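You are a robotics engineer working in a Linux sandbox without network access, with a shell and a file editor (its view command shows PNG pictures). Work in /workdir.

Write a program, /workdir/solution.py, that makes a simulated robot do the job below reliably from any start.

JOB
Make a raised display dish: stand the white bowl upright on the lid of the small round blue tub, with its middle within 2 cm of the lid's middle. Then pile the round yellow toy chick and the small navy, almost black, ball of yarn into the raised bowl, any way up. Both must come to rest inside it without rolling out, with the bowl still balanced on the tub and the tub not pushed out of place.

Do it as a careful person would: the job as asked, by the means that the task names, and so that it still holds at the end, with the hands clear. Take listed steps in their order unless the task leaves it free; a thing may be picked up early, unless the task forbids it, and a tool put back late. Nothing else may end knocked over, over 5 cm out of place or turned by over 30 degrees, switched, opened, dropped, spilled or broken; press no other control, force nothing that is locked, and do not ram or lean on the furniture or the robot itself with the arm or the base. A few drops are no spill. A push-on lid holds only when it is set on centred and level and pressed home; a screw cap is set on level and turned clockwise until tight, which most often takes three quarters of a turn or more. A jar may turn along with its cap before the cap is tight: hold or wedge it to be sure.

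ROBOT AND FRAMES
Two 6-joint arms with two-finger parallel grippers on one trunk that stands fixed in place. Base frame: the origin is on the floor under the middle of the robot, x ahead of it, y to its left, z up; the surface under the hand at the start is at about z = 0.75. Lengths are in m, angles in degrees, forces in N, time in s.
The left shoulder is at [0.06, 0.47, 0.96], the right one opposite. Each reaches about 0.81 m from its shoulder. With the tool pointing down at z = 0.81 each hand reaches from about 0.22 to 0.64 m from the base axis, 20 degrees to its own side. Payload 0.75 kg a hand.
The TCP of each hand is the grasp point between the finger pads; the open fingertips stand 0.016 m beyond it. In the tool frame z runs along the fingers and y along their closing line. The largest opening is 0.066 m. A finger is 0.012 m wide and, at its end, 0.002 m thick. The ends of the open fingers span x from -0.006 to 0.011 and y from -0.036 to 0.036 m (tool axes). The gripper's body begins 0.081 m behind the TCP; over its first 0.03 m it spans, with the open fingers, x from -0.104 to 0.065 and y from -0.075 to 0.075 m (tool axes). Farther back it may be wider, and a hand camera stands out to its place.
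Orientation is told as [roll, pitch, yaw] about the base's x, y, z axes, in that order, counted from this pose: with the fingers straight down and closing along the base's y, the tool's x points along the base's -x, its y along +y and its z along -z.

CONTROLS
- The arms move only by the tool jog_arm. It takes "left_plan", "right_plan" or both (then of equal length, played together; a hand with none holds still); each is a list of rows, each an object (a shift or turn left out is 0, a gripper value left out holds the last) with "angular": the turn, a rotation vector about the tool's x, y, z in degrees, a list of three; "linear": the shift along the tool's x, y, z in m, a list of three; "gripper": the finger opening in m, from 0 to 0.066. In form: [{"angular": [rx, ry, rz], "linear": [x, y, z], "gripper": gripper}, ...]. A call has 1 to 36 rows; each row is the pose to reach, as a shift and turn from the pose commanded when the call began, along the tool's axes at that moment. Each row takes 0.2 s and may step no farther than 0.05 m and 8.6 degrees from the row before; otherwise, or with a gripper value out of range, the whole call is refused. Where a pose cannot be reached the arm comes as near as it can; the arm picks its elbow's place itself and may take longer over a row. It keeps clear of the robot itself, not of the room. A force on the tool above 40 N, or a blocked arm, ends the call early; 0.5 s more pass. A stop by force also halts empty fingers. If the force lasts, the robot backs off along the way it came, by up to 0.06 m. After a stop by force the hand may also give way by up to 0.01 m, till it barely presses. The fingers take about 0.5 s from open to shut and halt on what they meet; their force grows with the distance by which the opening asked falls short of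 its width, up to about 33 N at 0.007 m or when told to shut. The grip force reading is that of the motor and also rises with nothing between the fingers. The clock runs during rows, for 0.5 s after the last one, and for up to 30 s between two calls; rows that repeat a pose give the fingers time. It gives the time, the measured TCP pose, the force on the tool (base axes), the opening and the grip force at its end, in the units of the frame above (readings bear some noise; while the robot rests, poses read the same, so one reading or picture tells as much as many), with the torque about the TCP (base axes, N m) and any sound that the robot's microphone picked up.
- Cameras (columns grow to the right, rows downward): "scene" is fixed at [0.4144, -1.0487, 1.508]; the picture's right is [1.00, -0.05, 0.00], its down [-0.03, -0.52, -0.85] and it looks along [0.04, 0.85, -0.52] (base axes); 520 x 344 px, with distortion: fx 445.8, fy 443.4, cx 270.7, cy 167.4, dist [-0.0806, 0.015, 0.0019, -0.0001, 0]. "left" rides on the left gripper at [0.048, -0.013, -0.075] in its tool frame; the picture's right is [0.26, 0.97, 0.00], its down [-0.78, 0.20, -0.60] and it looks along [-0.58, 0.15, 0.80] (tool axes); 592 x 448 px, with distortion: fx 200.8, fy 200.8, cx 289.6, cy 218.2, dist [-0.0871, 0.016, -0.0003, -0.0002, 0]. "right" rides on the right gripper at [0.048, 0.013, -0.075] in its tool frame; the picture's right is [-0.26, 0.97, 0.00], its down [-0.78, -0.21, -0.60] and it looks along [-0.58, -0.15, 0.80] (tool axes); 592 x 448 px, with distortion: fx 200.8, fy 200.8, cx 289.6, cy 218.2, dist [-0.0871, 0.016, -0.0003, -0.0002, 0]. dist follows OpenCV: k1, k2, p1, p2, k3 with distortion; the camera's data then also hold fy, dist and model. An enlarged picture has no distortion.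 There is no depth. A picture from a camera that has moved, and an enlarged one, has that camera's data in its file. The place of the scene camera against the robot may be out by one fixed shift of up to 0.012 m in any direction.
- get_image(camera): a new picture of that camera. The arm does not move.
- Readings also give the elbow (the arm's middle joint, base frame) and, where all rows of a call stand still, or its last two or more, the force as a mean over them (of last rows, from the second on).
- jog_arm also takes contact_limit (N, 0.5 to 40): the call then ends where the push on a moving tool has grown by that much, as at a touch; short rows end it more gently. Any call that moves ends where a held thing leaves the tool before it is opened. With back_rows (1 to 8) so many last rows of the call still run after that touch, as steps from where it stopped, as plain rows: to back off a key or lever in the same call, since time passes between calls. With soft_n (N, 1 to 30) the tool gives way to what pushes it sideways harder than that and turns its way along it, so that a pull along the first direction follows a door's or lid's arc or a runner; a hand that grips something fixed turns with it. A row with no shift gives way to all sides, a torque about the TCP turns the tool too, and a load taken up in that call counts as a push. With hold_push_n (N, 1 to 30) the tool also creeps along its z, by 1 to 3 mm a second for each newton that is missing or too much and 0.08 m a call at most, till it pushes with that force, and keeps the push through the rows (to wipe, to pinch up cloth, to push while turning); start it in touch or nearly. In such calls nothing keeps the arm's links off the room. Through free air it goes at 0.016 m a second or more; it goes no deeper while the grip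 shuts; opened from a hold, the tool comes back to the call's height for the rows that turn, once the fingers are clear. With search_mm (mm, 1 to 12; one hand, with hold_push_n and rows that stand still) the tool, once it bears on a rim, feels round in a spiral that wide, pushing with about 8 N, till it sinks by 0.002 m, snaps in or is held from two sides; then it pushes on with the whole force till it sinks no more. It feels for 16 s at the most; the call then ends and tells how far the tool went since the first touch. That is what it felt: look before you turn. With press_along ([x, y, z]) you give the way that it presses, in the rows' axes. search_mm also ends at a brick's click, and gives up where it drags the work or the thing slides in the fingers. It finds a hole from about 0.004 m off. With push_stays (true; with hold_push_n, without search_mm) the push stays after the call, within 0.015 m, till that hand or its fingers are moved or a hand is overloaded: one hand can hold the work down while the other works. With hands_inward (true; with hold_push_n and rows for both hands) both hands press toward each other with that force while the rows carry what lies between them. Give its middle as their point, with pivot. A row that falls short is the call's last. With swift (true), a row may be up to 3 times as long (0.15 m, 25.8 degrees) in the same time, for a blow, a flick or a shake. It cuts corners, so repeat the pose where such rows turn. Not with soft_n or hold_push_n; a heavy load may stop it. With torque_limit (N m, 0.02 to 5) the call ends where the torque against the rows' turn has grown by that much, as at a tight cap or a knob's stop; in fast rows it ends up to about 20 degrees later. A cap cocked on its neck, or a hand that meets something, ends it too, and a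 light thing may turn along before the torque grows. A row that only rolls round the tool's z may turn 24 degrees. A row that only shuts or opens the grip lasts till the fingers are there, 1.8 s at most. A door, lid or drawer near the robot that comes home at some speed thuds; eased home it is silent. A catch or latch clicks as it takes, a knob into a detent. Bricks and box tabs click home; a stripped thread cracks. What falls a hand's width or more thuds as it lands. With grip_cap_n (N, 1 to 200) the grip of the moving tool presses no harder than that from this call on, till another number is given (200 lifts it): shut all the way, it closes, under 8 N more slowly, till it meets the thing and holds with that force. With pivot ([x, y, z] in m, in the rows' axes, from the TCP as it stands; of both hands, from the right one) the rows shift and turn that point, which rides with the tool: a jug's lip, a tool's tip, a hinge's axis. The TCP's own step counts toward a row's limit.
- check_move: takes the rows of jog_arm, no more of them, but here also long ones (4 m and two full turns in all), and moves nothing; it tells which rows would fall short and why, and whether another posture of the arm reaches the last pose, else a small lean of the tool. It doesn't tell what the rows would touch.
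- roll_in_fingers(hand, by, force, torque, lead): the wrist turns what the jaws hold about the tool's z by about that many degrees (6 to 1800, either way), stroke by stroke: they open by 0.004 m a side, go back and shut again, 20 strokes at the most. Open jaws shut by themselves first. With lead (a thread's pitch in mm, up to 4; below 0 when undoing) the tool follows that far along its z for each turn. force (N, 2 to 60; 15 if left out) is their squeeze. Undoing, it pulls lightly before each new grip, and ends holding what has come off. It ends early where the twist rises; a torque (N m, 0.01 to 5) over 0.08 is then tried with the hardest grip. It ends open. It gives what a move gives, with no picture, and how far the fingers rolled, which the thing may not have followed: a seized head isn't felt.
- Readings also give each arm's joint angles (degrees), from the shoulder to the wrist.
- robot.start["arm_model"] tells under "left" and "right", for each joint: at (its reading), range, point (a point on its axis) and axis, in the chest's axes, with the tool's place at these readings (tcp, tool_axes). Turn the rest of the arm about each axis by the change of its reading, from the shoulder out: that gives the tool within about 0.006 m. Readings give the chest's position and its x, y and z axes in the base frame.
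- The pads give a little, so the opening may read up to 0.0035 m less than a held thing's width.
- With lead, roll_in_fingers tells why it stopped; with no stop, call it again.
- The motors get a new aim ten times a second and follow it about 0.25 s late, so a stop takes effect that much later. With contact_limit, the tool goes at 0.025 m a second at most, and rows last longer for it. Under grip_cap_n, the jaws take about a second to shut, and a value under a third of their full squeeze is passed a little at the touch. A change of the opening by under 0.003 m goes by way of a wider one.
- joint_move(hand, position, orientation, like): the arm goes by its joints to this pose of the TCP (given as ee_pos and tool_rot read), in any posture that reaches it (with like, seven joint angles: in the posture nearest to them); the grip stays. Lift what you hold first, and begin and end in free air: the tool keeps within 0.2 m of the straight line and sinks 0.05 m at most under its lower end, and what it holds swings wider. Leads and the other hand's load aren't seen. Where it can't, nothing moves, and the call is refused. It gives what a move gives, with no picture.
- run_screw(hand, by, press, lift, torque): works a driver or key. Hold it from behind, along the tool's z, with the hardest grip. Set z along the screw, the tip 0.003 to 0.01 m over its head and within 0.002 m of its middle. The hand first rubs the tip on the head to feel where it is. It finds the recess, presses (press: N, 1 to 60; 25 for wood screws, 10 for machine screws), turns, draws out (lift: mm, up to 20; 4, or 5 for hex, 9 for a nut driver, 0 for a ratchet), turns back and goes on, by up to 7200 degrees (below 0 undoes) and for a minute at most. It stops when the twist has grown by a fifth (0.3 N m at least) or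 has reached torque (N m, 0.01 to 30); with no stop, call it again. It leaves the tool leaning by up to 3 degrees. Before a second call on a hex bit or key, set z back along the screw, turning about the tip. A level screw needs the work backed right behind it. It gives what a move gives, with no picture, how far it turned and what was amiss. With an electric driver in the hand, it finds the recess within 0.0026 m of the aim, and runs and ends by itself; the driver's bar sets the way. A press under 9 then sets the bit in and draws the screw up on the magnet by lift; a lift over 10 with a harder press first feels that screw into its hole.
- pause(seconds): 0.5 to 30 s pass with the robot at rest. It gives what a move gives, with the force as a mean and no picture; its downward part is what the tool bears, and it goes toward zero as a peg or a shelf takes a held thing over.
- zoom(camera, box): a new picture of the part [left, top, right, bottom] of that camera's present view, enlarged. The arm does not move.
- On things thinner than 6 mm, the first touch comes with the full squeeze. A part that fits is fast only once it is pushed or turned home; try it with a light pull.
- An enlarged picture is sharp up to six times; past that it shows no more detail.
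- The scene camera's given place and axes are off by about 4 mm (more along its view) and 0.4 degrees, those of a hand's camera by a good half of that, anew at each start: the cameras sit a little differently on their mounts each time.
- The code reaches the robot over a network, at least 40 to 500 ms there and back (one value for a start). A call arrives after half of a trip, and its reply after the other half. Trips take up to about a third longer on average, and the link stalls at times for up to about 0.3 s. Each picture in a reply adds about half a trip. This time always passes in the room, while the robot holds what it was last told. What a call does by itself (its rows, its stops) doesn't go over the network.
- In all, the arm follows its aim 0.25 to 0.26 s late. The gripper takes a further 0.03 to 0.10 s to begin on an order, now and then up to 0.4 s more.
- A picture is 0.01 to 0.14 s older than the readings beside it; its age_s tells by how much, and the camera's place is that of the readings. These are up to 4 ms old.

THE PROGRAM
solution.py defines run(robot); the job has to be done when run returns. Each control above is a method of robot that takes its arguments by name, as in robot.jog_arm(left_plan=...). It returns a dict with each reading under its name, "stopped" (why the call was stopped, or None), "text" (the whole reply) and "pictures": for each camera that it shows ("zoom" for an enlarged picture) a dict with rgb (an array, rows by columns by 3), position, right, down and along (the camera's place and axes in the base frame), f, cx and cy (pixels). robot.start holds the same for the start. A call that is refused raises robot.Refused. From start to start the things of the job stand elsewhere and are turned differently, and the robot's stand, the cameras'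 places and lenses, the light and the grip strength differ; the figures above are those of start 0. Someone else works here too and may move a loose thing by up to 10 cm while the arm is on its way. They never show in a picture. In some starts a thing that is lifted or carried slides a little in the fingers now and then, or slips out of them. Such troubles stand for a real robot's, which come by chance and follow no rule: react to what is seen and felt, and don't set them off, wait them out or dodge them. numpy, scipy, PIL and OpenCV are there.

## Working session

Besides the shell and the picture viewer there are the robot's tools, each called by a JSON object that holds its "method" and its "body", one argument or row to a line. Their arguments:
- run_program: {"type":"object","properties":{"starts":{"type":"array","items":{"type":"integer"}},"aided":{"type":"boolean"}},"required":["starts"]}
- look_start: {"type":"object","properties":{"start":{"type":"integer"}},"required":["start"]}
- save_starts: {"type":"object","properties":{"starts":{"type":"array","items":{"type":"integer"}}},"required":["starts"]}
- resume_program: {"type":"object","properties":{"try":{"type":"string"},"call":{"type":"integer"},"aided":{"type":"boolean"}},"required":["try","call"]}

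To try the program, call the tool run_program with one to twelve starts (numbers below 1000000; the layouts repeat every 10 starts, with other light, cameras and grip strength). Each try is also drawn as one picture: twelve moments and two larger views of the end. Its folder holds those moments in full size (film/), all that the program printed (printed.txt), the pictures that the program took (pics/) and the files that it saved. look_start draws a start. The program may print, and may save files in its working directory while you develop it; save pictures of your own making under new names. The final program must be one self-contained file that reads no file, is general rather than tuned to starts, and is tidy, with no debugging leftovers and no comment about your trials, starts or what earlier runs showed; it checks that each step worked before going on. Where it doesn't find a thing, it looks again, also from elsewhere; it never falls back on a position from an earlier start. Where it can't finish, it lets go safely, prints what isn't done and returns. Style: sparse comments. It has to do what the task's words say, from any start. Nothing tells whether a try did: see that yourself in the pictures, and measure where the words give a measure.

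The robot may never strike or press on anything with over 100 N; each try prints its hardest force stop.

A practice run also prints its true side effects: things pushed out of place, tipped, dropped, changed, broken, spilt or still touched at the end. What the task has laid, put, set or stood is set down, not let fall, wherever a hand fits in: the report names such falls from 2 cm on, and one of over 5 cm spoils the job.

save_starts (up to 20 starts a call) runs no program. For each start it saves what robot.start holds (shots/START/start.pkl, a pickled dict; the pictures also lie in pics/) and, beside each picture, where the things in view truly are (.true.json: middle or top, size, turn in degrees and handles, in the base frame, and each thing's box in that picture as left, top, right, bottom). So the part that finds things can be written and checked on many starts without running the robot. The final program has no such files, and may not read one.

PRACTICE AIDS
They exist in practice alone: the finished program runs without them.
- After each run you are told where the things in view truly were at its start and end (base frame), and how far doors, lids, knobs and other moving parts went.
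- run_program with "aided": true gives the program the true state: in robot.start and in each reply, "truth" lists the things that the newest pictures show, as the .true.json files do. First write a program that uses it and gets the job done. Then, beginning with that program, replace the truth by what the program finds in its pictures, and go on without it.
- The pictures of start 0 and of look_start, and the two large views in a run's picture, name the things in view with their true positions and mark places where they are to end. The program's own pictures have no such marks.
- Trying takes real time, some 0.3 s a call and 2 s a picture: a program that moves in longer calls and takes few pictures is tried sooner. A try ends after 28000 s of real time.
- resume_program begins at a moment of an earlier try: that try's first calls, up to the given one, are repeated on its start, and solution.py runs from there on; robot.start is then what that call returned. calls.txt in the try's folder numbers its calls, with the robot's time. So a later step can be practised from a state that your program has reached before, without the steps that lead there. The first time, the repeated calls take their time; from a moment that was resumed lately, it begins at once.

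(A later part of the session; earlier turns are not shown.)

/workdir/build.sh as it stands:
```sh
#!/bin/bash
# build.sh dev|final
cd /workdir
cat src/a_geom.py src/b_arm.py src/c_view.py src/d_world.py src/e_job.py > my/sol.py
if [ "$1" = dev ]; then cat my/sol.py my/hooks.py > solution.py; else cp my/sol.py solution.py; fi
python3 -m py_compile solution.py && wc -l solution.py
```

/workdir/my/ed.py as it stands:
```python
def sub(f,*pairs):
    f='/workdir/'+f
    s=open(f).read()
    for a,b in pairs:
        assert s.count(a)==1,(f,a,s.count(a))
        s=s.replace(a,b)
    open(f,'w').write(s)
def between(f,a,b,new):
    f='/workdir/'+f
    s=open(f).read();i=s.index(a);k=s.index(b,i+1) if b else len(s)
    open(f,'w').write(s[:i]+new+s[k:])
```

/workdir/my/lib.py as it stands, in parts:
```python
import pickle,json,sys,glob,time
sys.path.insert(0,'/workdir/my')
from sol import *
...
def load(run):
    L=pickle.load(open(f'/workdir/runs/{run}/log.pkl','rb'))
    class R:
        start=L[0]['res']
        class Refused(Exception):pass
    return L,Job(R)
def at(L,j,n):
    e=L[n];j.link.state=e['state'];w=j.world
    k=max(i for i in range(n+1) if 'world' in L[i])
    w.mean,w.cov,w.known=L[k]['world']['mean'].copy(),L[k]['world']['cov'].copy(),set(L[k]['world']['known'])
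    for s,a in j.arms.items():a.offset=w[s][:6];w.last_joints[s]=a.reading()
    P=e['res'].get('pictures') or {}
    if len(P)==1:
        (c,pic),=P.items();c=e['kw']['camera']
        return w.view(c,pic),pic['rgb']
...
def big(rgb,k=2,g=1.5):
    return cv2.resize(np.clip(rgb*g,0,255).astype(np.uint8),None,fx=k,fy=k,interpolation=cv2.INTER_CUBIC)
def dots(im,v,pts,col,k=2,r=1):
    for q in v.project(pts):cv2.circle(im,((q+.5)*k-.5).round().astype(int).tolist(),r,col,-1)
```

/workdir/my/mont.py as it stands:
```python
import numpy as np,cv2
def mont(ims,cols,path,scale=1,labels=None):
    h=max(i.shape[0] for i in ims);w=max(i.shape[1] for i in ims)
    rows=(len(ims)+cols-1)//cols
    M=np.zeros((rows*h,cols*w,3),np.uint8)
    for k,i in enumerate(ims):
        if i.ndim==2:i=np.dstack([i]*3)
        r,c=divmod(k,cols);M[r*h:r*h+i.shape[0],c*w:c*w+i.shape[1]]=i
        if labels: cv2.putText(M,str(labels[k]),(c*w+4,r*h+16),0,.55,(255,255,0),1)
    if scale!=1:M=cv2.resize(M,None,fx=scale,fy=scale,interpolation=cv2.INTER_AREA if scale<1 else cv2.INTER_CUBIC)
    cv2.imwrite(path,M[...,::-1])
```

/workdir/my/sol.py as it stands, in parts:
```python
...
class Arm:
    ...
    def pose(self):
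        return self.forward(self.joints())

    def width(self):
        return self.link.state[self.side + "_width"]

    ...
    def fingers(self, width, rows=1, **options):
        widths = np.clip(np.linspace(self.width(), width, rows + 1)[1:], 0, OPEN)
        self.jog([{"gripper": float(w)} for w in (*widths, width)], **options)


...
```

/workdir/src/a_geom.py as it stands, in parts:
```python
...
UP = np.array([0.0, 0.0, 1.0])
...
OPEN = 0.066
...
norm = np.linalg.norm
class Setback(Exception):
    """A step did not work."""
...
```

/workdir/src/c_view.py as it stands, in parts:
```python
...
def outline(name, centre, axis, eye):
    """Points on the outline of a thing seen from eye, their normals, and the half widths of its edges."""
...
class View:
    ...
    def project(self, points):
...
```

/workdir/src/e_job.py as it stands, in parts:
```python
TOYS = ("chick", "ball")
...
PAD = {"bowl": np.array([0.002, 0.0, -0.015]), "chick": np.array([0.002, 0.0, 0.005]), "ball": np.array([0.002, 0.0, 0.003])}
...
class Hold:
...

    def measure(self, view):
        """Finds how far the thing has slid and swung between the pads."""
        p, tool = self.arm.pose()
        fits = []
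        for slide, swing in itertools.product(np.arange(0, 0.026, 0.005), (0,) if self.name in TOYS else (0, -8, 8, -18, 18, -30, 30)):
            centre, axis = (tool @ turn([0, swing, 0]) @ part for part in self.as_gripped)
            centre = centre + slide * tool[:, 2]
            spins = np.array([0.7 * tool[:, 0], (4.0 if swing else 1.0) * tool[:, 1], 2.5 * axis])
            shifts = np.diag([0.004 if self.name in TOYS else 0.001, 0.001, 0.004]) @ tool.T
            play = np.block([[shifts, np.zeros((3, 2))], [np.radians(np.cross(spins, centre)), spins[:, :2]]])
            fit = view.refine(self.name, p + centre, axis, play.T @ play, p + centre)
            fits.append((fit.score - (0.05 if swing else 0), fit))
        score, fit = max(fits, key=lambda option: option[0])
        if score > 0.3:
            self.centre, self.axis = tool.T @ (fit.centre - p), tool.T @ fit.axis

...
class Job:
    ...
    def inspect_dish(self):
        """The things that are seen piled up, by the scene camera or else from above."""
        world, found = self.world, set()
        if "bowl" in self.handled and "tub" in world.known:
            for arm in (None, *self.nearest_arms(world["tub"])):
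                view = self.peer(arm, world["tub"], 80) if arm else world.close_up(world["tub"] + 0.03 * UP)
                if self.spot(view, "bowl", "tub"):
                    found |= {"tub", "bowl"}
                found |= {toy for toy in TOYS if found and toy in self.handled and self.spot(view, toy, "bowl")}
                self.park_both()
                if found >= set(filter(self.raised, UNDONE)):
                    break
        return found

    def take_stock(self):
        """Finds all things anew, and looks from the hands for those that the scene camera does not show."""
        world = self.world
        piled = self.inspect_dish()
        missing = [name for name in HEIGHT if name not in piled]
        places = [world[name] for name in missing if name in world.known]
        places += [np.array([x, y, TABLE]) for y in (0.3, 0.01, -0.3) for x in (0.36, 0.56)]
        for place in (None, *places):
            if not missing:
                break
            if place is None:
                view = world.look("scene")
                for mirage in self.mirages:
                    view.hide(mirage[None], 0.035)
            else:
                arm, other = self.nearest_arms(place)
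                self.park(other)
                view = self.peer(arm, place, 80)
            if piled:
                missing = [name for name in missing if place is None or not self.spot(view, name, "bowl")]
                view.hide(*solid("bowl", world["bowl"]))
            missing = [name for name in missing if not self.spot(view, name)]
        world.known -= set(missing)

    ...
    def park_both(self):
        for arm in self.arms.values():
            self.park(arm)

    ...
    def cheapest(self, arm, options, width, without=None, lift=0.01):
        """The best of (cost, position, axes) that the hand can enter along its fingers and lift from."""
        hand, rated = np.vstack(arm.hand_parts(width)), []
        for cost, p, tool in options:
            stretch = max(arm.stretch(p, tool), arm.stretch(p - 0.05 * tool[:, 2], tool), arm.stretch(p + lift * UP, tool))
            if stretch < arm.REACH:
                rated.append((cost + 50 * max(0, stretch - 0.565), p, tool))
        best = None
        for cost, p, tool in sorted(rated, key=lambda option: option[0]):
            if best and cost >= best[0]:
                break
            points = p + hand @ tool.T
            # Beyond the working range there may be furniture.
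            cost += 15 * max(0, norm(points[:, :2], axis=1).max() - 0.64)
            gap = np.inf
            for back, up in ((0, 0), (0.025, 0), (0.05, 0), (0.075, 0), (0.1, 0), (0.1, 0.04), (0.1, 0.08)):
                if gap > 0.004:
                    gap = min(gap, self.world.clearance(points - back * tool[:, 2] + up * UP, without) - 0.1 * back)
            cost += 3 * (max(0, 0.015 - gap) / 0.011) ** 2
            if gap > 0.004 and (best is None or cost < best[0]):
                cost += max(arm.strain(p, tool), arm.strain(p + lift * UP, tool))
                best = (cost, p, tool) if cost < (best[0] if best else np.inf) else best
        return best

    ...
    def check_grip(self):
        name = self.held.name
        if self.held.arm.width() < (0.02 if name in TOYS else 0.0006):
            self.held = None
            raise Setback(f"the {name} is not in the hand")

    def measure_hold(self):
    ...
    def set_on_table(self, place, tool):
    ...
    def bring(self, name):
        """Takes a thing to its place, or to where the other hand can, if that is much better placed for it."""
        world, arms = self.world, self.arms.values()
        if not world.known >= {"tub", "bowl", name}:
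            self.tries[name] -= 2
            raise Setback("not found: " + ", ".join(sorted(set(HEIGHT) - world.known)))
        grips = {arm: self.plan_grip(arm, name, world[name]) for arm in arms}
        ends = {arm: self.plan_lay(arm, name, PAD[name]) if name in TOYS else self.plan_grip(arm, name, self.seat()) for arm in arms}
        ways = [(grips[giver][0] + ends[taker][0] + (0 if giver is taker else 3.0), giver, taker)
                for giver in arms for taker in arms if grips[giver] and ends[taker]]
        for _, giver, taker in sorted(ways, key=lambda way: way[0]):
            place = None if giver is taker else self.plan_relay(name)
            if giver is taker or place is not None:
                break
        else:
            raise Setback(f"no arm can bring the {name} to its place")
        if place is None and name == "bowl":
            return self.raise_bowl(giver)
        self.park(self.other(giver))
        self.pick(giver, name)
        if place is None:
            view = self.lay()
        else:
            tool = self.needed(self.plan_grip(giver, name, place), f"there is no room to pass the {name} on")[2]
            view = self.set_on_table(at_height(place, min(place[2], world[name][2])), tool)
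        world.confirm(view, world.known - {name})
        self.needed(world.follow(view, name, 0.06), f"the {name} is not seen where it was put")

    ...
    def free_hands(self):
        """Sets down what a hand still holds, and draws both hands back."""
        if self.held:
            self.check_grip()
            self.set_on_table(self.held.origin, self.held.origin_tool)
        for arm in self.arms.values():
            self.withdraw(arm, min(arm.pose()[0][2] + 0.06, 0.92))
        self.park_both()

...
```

```bash
cd /workdir && cat > /tmp/q.py <<'E'
import sys;sys.path.insert(0,'/workdir/my')
from lib import *
L,j=load('012_start4')
ims=[]
for n in (0,30,37,43,47,51,54,57,62):
    P=L[n]['res']['pictures'];im=big(P['left']['rgb'],1,1.4);cv2.putText(im,str(n),(5,20),0,.7,(255,255,0),2);ims.append(im)
cv2.imwrite('/tmp/a.png',cv2.resize(np.vstack([np.hstack(ims[i:i+3]) for i in(0,3,6)])[...,::-1],None,fx=.85,fy=.85))
for n,e in enumerate(L):
    for t in e['res'].get('truth') or []:
        if not t['name'].endswith(('bowl','lid','chick','ball','tub','tulip')):print(n,t)
E
python3 /tmp/q.py | cut -c1-260 | head -20
```

```text
6 {'name': 'trolley castor', 'centre': [0.557, 0.483, 0.778], 'moves': 'turns', 'axis': [0.0, 0.0, 1.0], 'pivot': [0.561, 0.483, 0.75], 'now': 0.0, 'shut_open': [0.0, 360.0]}
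6 {'name': 'trolley wheel', 'centre': [0.552, 0.483, 0.765], 'moves': 'turns', 'axis': [0.0, -1.0, 0.0], 'pivot': [0.552, 0.483, 0.765], 'now': 0.0, 'shut_open': [0.0, 360.0]}
7 {'name': 'trolley castor', 'centre': [0.557, 0.483, 0.778], 'moves': 'turns', 'axis': [0.0, 0.0, 1.0], 'pivot': [0.561, 0.483, 0.75], 'now': 0.0, 'shut_open': [0.0, 360.0]}
7 {'name': 'trolley wheel', 'centre': [0.552, 0.483, 0.765], 'moves': 'turns', 'axis': [0.0, -1.0, 0.0], 'pivot': [0.552, 0.483, 0.765], 'now': 0.0, 'shut_open': [0.0, 360.0]}
8 {'name': 'trolley castor', 'centre': [0.557, 0.483, 0.778], 'moves': 'turns', 'axis': [0.0, 0.0, 1.0], 'pivot': [0.561, 0.483, 0.75], 'now': 0.0, 'shut_open': [0.0, 360.0]}
8 {'name': 'trolley wheel', 'centre': [0.552, 0.483, 0.765], 'moves': 'turns', 'axis': [0.0, -1.0, 0.0], 'pivot': [0.552, 0.483, 0.765], 'now': 0.0, 'shut_open': [0.0, 360.0]}
9 {'name': 'trolley castor', 'centre': [0.557, 0.483, 0.778], 'moves': 'turns', 'axis': [0.0, 0.0, 1.0], 'pivot': [0.561, 0.483, 0.75], 'now': 0.0, 'shut_open': [0.0, 360.0]}
9 {'name': 'trolley wheel', 'centre': [0.552, 0.483, 0.765], 'moves': 'turns', 'axis': [0.0, -1.0, 0.0], 'pivot': [0.552, 0.483, 0.765], 'now': 0.0, 'shut_open': [0.0, 360.0]}
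9 {'name': 'slate grey hand towel', 'centre': [0.616, -0.573, 0.816], 'corners': [[0.789, -0.715, 0.753], [0.805, -0.532, 0.84], [0.418, -0.546, 0.735], [0.541, -0.766, 0.821]], 'top_z': 0.888, 'own_corners': [[0.77, -0.529, 0.837], [0.418, -0.546, 0.735], [0.
10 {'name': 'trolley castor', 'centre': [0.557, 0.483, 0.778], 'moves': 'turns', 'axis': [0.0, 0.0, 1.0], 'pivot': [0.561, 0.483, 0.75], 'now': 0.0, 'shut_open': [0.0, 360.0]}
10 {'name': 'trolley wheel', 'centre': [0.552, 0.483, 0.765], 'moves': 'turns', 'axis': [0.0, -1.0, 0.0], 'pivot': [0.552, 0.483, 0.765], 'now': 0.0, 'shut_open': [0.0, 360.0]}
10 {'name': 'slate grey hand towel', 'centre': [0.616, -0.573, 0.816], 'corners': [[0.789, -0.715, 0.753], [0.805, -0.532, 0.84], [0.418, -0.546, 0.735], [0.541, -0.766, 0.821]], 'top_z': 0.888, 'own_corners': [[0.77, -0.529, 0.837], [0.418, -0.546, 0.735], [0
11 {'name': 'trolley castor', 'centre': [0.557, 0.483, 0.778], 'moves': 'turns', 'axis': [0.0, 0.0, 1.0], 'pivot': [0.561, 0.483, 0.75], 'now': 0.0, 'shut_open': [0.0, 360.0]}
11 {'name': 'trolley wheel', 'centre': [0.552, 0.483, 0.765], 'moves': 'turns', 'axis': [0.0, -1.0, 0.0], 'pivot': [0.552, 0.483, 0.765], 'now': 0.0, 'shut_open': [0.0, 360.0]}
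11 {'name': 'slate grey hand towel', 'centre': [0.616, -0.573, 0.816], 'corners': [[0.789, -0.715, 0.753], [0.805, -0.532, 0.84], [0.418, -0.546, 0.735], [0.541, -0.766, 0.821]], 'top_z': 0.888, 'own_corners': [[0.77, -0.529, 0.837], [0.418, -0.546, 0.735], [0
12 {'name': 'trolley castor', 'centre': [0.557, 0.483, 0.778], 'moves': 'turns', 'axis': [0.0, 0.0, 1.0], 'pivot': [0.561, 0.483, 0.75], 'now': 0.0, 'shut_open': [0.0, 360.0]}
12 {'name': 'trolley wheel', 'centre': [0.552, 0.483, 0.765], 'moves': 'turns', 'axis': [0.0, -1.0, 0.0], 'pivot': [0.552, 0.483, 0.765], 'now': 0.0, 'shut_open': [0.0, 360.0]}
18 {'name': 'trolley castor', 'centre': [0.557, 0.483, 0.778], 'moves': 'turns', 'axis': [0.0, 0.0, 1.0], 'pivot': [0.561, 0.483, 0.75], 'now': 0.0, 'shut_open': [0.0, 360.0]}
19 {'name': 'trolley castor', 'centre': [0.557, 0.483, 0.778], 'moves': 'turns', 'axis': [0.0, 0.0, 1.0], 'pivot': [0.561, 0.483, 0.75], 'now': 0.0, 'shut_open': [0.0, 360.0]}
20 {'name': 'trolley castor', 'centre': [0.557, 0.483, 0.778], 'moves': 'turns', 'axis': [0.0, 0.0, 1.0], 'pivot': [0.561, 0.483, 0.75], 'now': 0.0, 'shut_open': [0.0, 360.0]}Traceback (most recent call last):
  File "/tmp/q.py", line 10, in <module>
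    if not t['name'].endswith(('bowl','lid','chick','ball','tub','tulip')):print(n,t)
                                                                           ~~~~~^^^^^
BrokenPipeError: [Errno 32] Broken pipe
```

View /tmp/a.png

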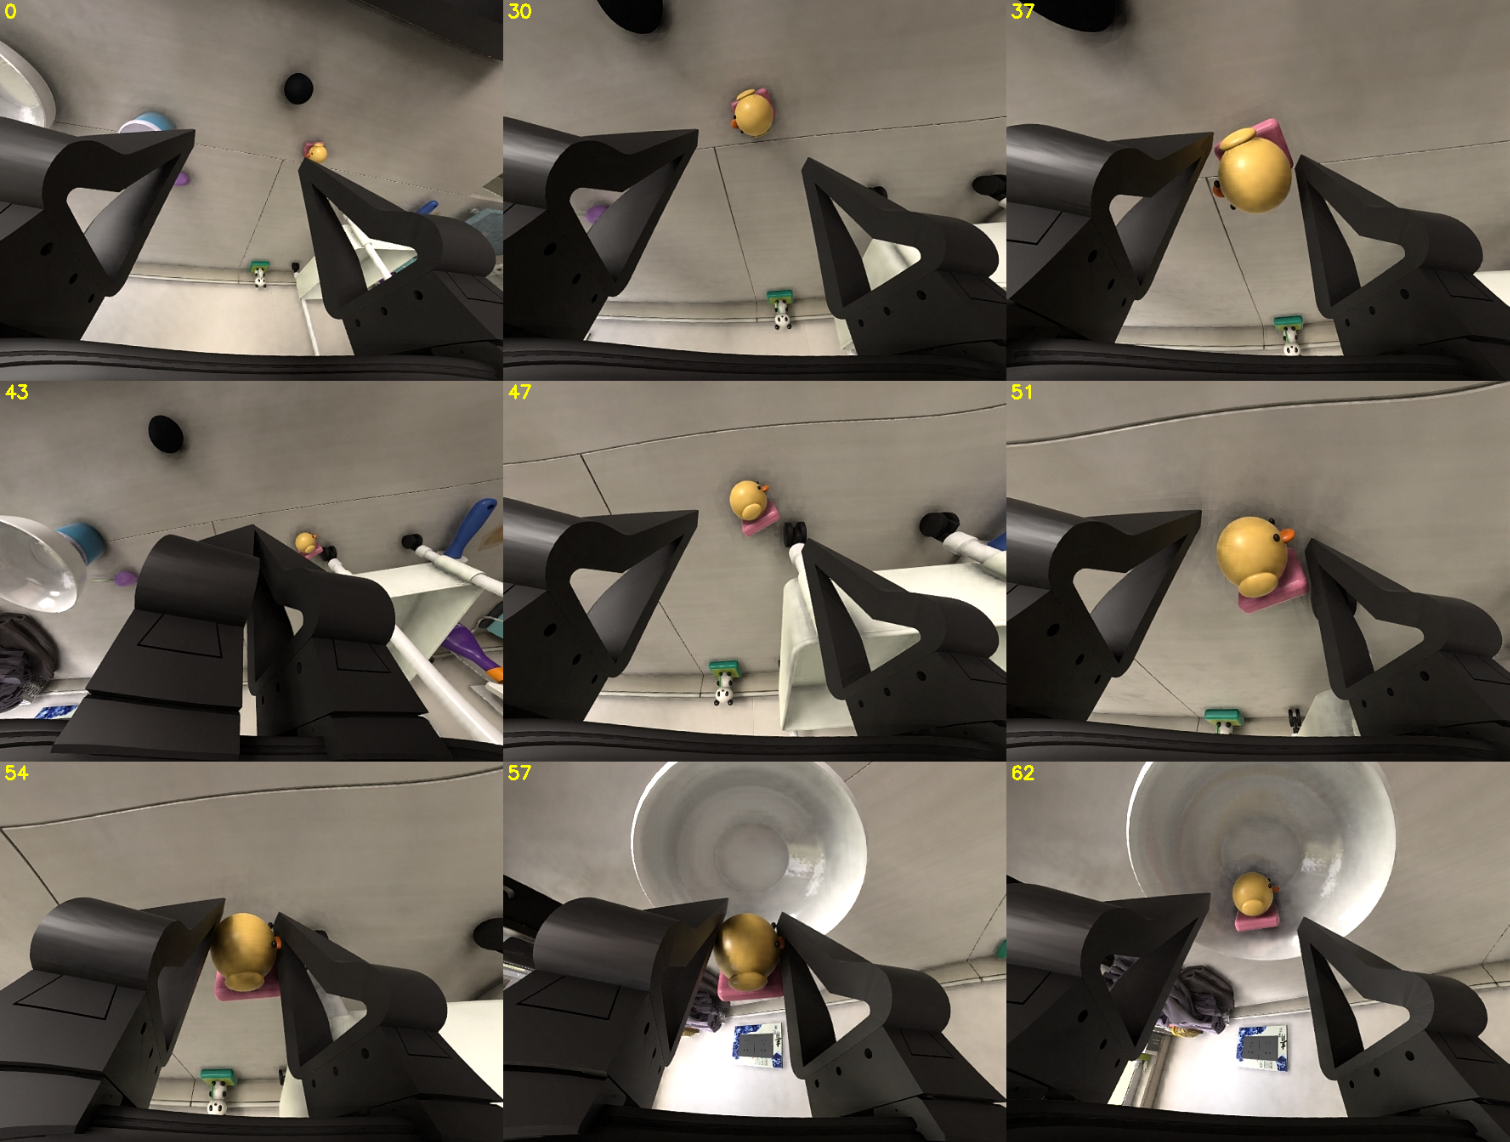

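```bash
cd /workdir && cat > /tmp/q.py <<'E'
import sys;sys.path.insert(0,'/workdir/my')
from lib import *
L,j=load('012_start4')
last=None
for n,e in enumerate(L):
    for t in e['res'].get('truth') or []:
        if t['name']=='trolley wheel' and abs(t['centre'][1]-.48)<.05 and abs(t['centre'][0]-.55)<.05 and 35<n<60:print(n,t['now'],end='; ')
print()
for r in ['011_start0','012_start1','012_start2','011_start3','012_start4','012_start5','011_start6','012_start7','012_start8','012_start9']:
    L,j=load(r);S={}
    for e in L:
        for t in e['res'].get('truth') or []:
            if not t['name'].endswith(('white bowl','tub lid','chick','ball','blue tub')) and norm(t['centre'][:2])<1.0 and t['centre'][0]>0.1:S.setdefault((t['name'],tuple(np.round(np.array(t['centre'][:2])*8))),t['centre'])
    print(r,[(k[0],v) for k,v in S.items() if 'wheel' not in k[0]])
E
python3 /tmp/q.py
```

```text
36 0.0; 37 0.0; 38 0.0; 39 0.0; 42 0.0; 43 0.0; 44 -23.0; 45 -38.4; 46 -38.4; 47 -38.4; 48 -38.4; 49 -38.4; 50 -38.4; 51 -38.4; 52 -38.4; 53 -42.6; 54 -42.6; 55 -51.9; 
011_start0 [('purple toy tulip', [0.69, -0.108, 0.767]), ('trolley castor', [0.607, 0.483, 0.778]), ('slate grey hand towel', [0.666, -0.573, 0.816]), ('dark brown hand towel', [0.788, -0.501, 0.763])]
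012_start1 [('purple toy tulip', [0.64, 0.06, 0.767]), ('trolley castor', [0.557, 0.383, 0.778]), ('trolley castor', [0.557, 0.567, 0.778]), ('cream trolley', [0.738, 0.475, 1.132])]
012_start2 [('top white drawer unit drawer', [0.519, -0.22, 0.639]), ('purple toy tulip', [0.777, -0.099, 0.767]), ('trolley castor', [0.657, 0.383, 0.778]), ('cream trolley', [0.838, 0.475, 1.132]), ('trolley castor', [0.657, 0.567, 0.778])]
011_start3 [('purple toy tulip', [0.69, -0.003, 0.767]), ('trolley castor', [0.607, 0.433, 0.778]), ('top white drawer unit drawer', [0.469, -0.17, 0.639]), ('cream trolley', [0.788, 0.525, 1.132]), ('trolley castor', [0.607, 0.617, 0.778])]
012_start4 [('purple toy tulip', [0.541, 0.001, 0.767]), ('trolley castor', [0.557, 0.483, 0.778]), ('slate grey hand towel', [0.616, -0.573, 0.816]), ('cream trolley', [0.738, 0.575, 1.132]), ('trolley castor', [0.557, 0.667, 0.778]), ('trolley castor', [0.563, 0.483, 0.778]), ('lint roller', [0.59, 0.77, 0.776]), ('trolley castor', [0.566, 0.667, 0.778]), ('toy panda', [0.94, 0.335, 0.8]), ('green toy stand', [0.934, 0.335, 0.759])]
012_start5 [('purple toy tulip', [0.69, -0.062, 0.767]), ('trolley castor', [0.607, 0.383, 0.778]), ('top white drawer unit drawer', [0.469, -0.22, 0.639]), ('second white drawer unit drawer', [0.469, -0.22, 0.509]), ('cream trolley', [0.788, 0.475, 1.132])]
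011_start6 [('purple toy tulip', [0.629, 0.001, 0.767]), ('trolley castor', [0.607, 0.483, 0.778]), ('slate grey hand towel', [0.666, -0.573, 0.816]), ('dark brown hand towel', [0.788, -0.501, 0.763]), ('cream trolley', [0.788, 0.575, 1.132]), ('trolley castor', [0.607, 0.667, 0.778]), ('top white drawer unit drawer', [0.469, -0.12, 0.639])]
012_start7 [('purple toy tulip', [0.69, -0.175, 0.767]), ('trolley castor', [0.607, 0.383, 0.778]), ('slate grey hand towel', [0.666, -0.673, 0.816]), ('cream trolley', [0.788, 0.475, 1.132])]
012_start8 [('purple toy tulip', [0.545, -0.049, 0.767]), ('trolley castor', [0.557, 0.433, 0.778]), ('slate grey hand towel', [0.616, -0.623, 0.816]), ('trolley castor', [0.557, 0.617, 0.778])]
012_start9 [('top white drawer unit drawer', [0.519, -0.17, 0.639]), ('purple toy tulip', [0.685, -0.049, 0.767]), ('trolley castor', [0.657, 0.433, 0.778]), ('second white drawer unit drawer', [0.519, -0.17, 0.509]), ('right white cupboard door', [0.319, 0.281, 0.396])]
```

```bash
cd /workdir && cat > /tmp/q.py <<'E'
import sys;sys.path.insert(0,'/workdir/my')
from lib import *
for r in ['012_start1','012_start4']:
    L,j=load(r)
    for k,t in L[-1]['truth'].items():
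        if 'cream' in k or 'towel' in k or 'tulip' in k:print(str(t)[:330])
E
python3 /tmp/q.py; grep -v "^      \(chick\|ball\) ok" runs/013_start2/trace.txt | sed -n '20,75p' | cut -c1-150
```

```text
{'name': 'purple toy tulip', 'centre': [0.64, 0.06, 0.767], 'size': [0.11, 0.034, 0.034], 'yaw': -86.0, 'tilt': 65, 'foot_top_z': [0.742, 0.792]}
{'name': 'cream trolley', 'centre': [0.738, 0.475, 1.132], 'size': [0.235, 0.376, 0.684], 'yaw': -90.0, 'tilt': 0, 'foot_top_z': [0.79, 1.474]}
{'name': 'purple toy tulip', 'centre': [0.541, 0.001, 0.767], 'size': [0.11, 0.034, 0.034], 'yaw': -86.0, 'tilt': 65, 'foot_top_z': [0.742, 0.792]}
{'name': 'slate grey hand towel', 'centre': [0.616, -0.573, 0.816], 'corners': [[0.789, -0.715, 0.753], [0.805, -0.532, 0.84], [0.418, -0.546, 0.735], [0.541, -0.766, 0.821]], 'top_z': 0.888, 'own_corners': [[0.77, -0.529, 0.837], [0.418, -0.546, 0.735], [0.459, -0.687, 0.819], [0.789, -0.715, 0.753]], 'lies_open': 0.26}
{'name': 'cream trolley', 'centre': [0.751, 0.575, 1.132], 'size': [0.235, 0.376, 0.684], 'yaw': -89.0, 'tilt': 0, 'foot_top_z': [0.79, 1.474]}
      tub ok 1.00 1.00 inn [3 3 -2] -> [581 5 818]  TRUE err [-2 0 -0] tilt 0
      bowl ok 0.81 0.87 inn [-2 -0 -1] -> [547 -272 810] [-1.5 -1.0] TRUE err [-3 2 -0] tilt 0
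9 MOVE pick/close_in r 20.1 [474 -259 798] err [3 0 2] lean 19 F [-9.7 -4.7 4.8] w 0.0662
10 MOVE pick/close_in r 21.3 [471 -258 796] err [-0 2 -0] lean 19 F [2.1 1.0 5.0] w 0.0662
11 LOOK close_in/watch right
      tub ok 1.00 1.00 inn [2 4 0] -> [580 5 818]  TRUE err [-3 -0 -0] tilt 0
      bowl ok 0.64 0.72 inn [-1 1 -1] -> [547 -272 810] [-1.2 -0.3] TRUE err [-3 2 -0] tilt 0
12 GRIP r 24.7 [470 -259 794] (0.0,) w 0.0038 26.8 F [1.1 0.1 4.6]
  !! 13 stopped in row 11 (right hand): the held thing left the tool; the commanded pose is now the measured one ['stopped in row 11 (right hand): the
  SETBACK the right arm was stopped: stopped in row 11 (right hand): the held thing left the tool; the commanded pose is now the measured one
13 MOVE raise_bowl/pick r 28.1 [468 -260 901] err [-2 0 -2] lean 18 F [-5.2 -1.4 -1.9] w 0.0
  SETBACK the bowl is not in the hand
14 MOVE free_hands/withdraw r 29.6 [461 -259 919] err [-1 -0 -1] lean 18 F [1.4 -0.8 -8.4] w 0.0
15 MOVE park/rise l 31.1 [394 57 964] err [0 -1 4] lean 49 F [0.2 -1.6 -8.8] w 0.0662
16 MOVE park_both/park l 35.4 [150 201 1003] err [-0 1 3] lean 1 F [4.1 -10.6 -0.3] w 0.0662
17 MOVE park/rise r 36.9 [461 -258 959] err [-1 0 -1] lean 18 F [1.5 -0.1 -9.2] w 0.0
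18 MOVE park_both/park r 40.2 [150 -203 999] err [0 -3 -1] lean 1 F [5.3 11.1 0.3] w 0.0
19 LOOK take_stock/inspect_dish scene
20 LOOK take_stock scene
      tub ok 1.00 1.00 inn [-1 1 0] -> [580 4 818]  TRUE err [-3 -1 -0] tilt 0
      bowl REJ 0.75 1.00 inn [-62 5 -0] -> [547 -272 810] [-0.0 -0.0] TRUE err [60 -3 -0] tilt 0
      bowl ok 0.75 1.00 inn [0 0 -0] -> [485 -267 810] [-0.0 -0.0] TRUE err [-2 2 -0] tilt 0
21 MOVE peer/travel l 47.2 [402 55 965] err [-1 1 5] lean 50 F [-7.3 12.7 -1.0] w 0.0662
22 MOVE peer/travel l 48.8 [404 53 939] err [2 -2 5] lean 51 F [-1.0 -3.0 5.5] w 0.0662
23 LOOK raise_bowl/peer left
      tub ok 0.84 1.00 inn [7 -1 -2] -> [580 4 818]  TRUE err [-3 -1 -0] tilt 0
      bowl ok 0.58 0.48 inn [-13 15 12] -> [484 -268 810] [-0.8 2.4] TRUE err [-3 1 -0] tilt 0
24 MOVE pick/travel r 52.6 [382 -229 962] err [1 -0 2] lean 20 F [-9.4 -8.4 -1.1] w 0.0
25 MOVE pick/travel r 54.5 [383 -228 893] err [2 1 2] lean 19 F [-1.2 -0.2 4.6] w 0.0
26 GRIP r 56.0 [384 -229 892] (0.066,) w 0.0657 0.2 F [0.4 1.0 4.2]
27 LOOK close_in/watch right
      tub ok 0.94 1.00 inn [-0 1 3] -> [579 5 818]  TRUE err [-4 -0 -0] tilt 0
      bowl ok 0.88 0.91 inn [-3 3 4] -> [482 -266 810] [-0.6 -0.1] TRUE err [-5 3 0] tilt 0
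28 MOVE pick/close_in r 58.7 [394 -231 848] err [0 2 -0] lean 19 F [0.6 2.5 5.5] w 0.0657
29 LOOK close_in/watch right
      tub ok 0.98 1.00 inn [7 6 -2] -> [579 5 818]  TRUE err [-4 -0 -0] tilt 0
      bowl ok 0.80 0.87 inn [-2 0 0] -> [482 -266 810] [-0.8 -0.7] TRUE err [-5 3 0] tilt 0
30 MOVE pick/close_in r 61.6 [411 -239 796] err [1 -0 0] lean 19 F [-9.4 -6.4 4.6] w 0.0657
31 LOOK close_in/watch right
      tub ok 0.97 1.00 inn [5 3 1] -> [580 5 818]  TRUE err [-3 -0 0] tilt 0
      bowl ok 0.67 0.76 inn [-0 0 -0] -> [482 -266 810] [-0.9 -0.1] TRUE err [-5 3 0] tilt 0
32 GRIP r 64.6 [414 -239 797] (0.0,) w 0.0042 27.1 F [-6.9 -7.1 2.7]
33 MOVE raise_bowl/pick r 67.5 [407 -241 896] err [-3 -3 -8] lean 18 F [1.3 1.4 -11.6] w 0.0042
34 LOOK carry_bowl/measure_hold right
      HOLD bowl 0.67 [-2 -78 17] [-0.8 -18.2] tilt [1.0 1.3] at [483 -267 904] TRUE err [-0 -1 -2] tilt 4
35 MOVE raise_bowl/carry_bowl r 70.2 [405 -241 908] err [-2 -1 -2] lean 19 F [11.2 10.0 -6.7] w 0.0042
36 LOOK carry_bowl/measure_hold right
      HOLD bowl 0.66 [-2 -78 18] [-0.9 -18.3] tilt [0.2 0.5] at [480 -268 916] TRUE err [-1 -1 -2] tilt 2
37 MOVE raise_bowl/carry_bowl r 75.9 [522 -54 905] err [0 -3 -5] lean 18 F [-6.3 -4.0 0.0] w 0.0036
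38 LOOK bring/raise_bowl left
      tub ok 0.84 0.81 inn [4 -1 -3] -> [580 4 818]  TRUE err [-3 -1 0] tilt 0
39 LOOK lower_bowl/measure_hold right
      HOLD bowl 0.60 [-3 -78 21] [-1.0 -18.4] tilt [0.2 0.9] at [579 3 909] TRUE err [-2 3 -2] tilt 6
40 MOVE raise_bowl/lower_bowl r 79.0 [526 -49 884] err [0 -0 -4] lean 19 F [-12.6 -10.4 -2.1] w 0.0036
41 LOOK lower_bowl/measure_hold right
      HOLD bowl 0.63 [-2 -78 21] [-0.9 -18.8] tilt [0.4 0.4] at [583 7 889] TRUE err [-1 2 -1] tilt 5
```

```bash
cd /workdir && cat > /tmp/e.py <<'E'
import sys;sys.path.insert(0,'/workdir/my')
from ed import *
sub('src/e_job.py',
("""            # Beyond the working range there may be furniture.
            cost += 15 * max(0, norm(points[:, :2], axis=1).max() - 0.64)
""","""            # Furniture may stand beyond the working area, and at its far corners.
            cost += 8 * max(0, norm(points[:, :2], axis=1).max() - 0.66)
            cost += 100 * max(0, np.minimum(points[:, 0] - 0.53, np.abs(points[:, 1]) - 0.335).max())
"""),
("for y in (0.3, 0.01, -0.3) for x in (0.36, 0.56)]","for y in (0.25, 0.01, -0.25) for x in (0.36, 0.6)]"),
("""        self.park_both()

    def work""","""        self.park_both()
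        for arm in self.arms.values():
            if arm.width() < 0.03:
                arm.fingers(OPEN)

    def work"""),
("""        if self.held:
            self.check_grip()
            self.set_on_table(self.held.origin, self.held.origin_tool)
""","""        if self.held and self.held.gripped():
            self.set_on_table(self.held.origin, self.held.origin_tool)
        self.held = None
"""),
("""        name = self.held.name
        if self.held.arm.width() < (0.02 if name in TOYS else 0.0006):
            self.held = None
            raise Setback(f"the {name} is not in the hand")
""","""        if not self.held.gripped():
            raise Setback(f"the {self.held.name} is not in the hand")
"""),
("""    def measure(self, view):""","""    def gripped(self):
        return self.arm.width() > (0.015 if self.name in TOYS else 0.0006)

    def measure(self, view):"""),
("""        if not world.known >= {"tub", "bowl", name}:
""","""        self.tries[name] -= 1
        if not world.known >= {"tub", "bowl", name}:
"""),
)
E
python3 /tmp/e.py && ./build.sh dev
cat > my/b2.py <<'E'
from lib import *
import re,os
ims=[]
for run in sys.argv[1:]:
    run=os.path.basename(run);L,j=load(run);w=j.world
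    for n,e in enumerate(L):
        if e.get('hold',[0])[0]!='ball':continue
        v,rgb=at(L,j,n);arm=j.arms[v.camera];p,T=arm.pose()
        im=big(rgb,3,3)
        dots(im,v,outline('ball',p+T@e['hold'][1],UP,v.eye)[0][::2],(255,255,0),3)
        dots(im,v,outline('ball',p+T@PAD['ball'],UP,v.eye)[0][::2],(0,255,0),3)
        c=(v.project(p)*3).astype(int);ims.append(im[c[1]-210:c[1]+210,c[0]-210:c[0]+210]);break
cv2.imwrite('/tmp/a.png',np.hstack(ims)[...,::-1])
E
python3 my/b2.py runs/013_*
```

```text
1229 solution.py
```

View /tmp/a.png

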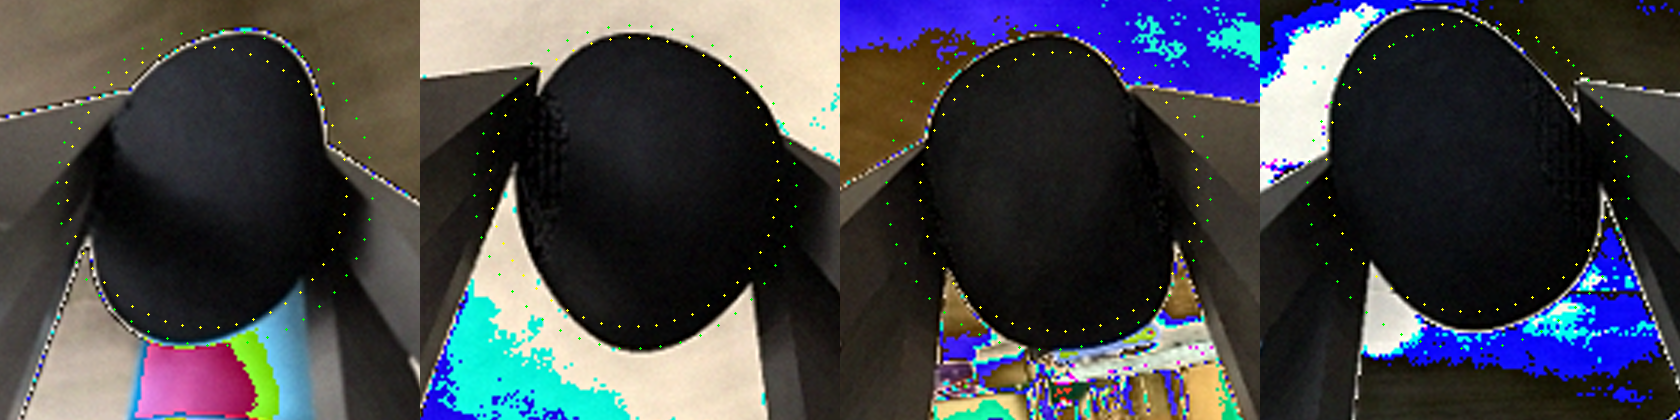

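```bash
cd /workdir && cat > /tmp/e.py <<'E'
import sys;sys.path.insert(0,'/workdir/my')
from ed import *
sub('src/e_job.py',
("""        fits = []
        for slide, swing in itertools.product(np.arange(0, 0.026, 0.005), (0,) if self.name in TOYS else (0, -8, 8, -18, 18, -30, 30)):
""","""        guesses, fits = itertools.product(np.arange(0, 0.026, 0.005), (0, -8, 8, -18, 18, -30, 30)), []
        for slide, swing in [(0, 0)] if self.name in TOYS else guesses:
"""),
("[0.004 if self.name in TOYS else 0.001, 0.001, 0.004]","[0.003 if self.name in TOYS else 0.001, 0.001, 0.004]"),
)
E
python3 /tmp/e.py && ./build.sh dev; sed -i 's/np.clip(rgb\*g,/np.clip(rgb*float(g),/' my/lib.py
```

```text
1229 solution.py
```

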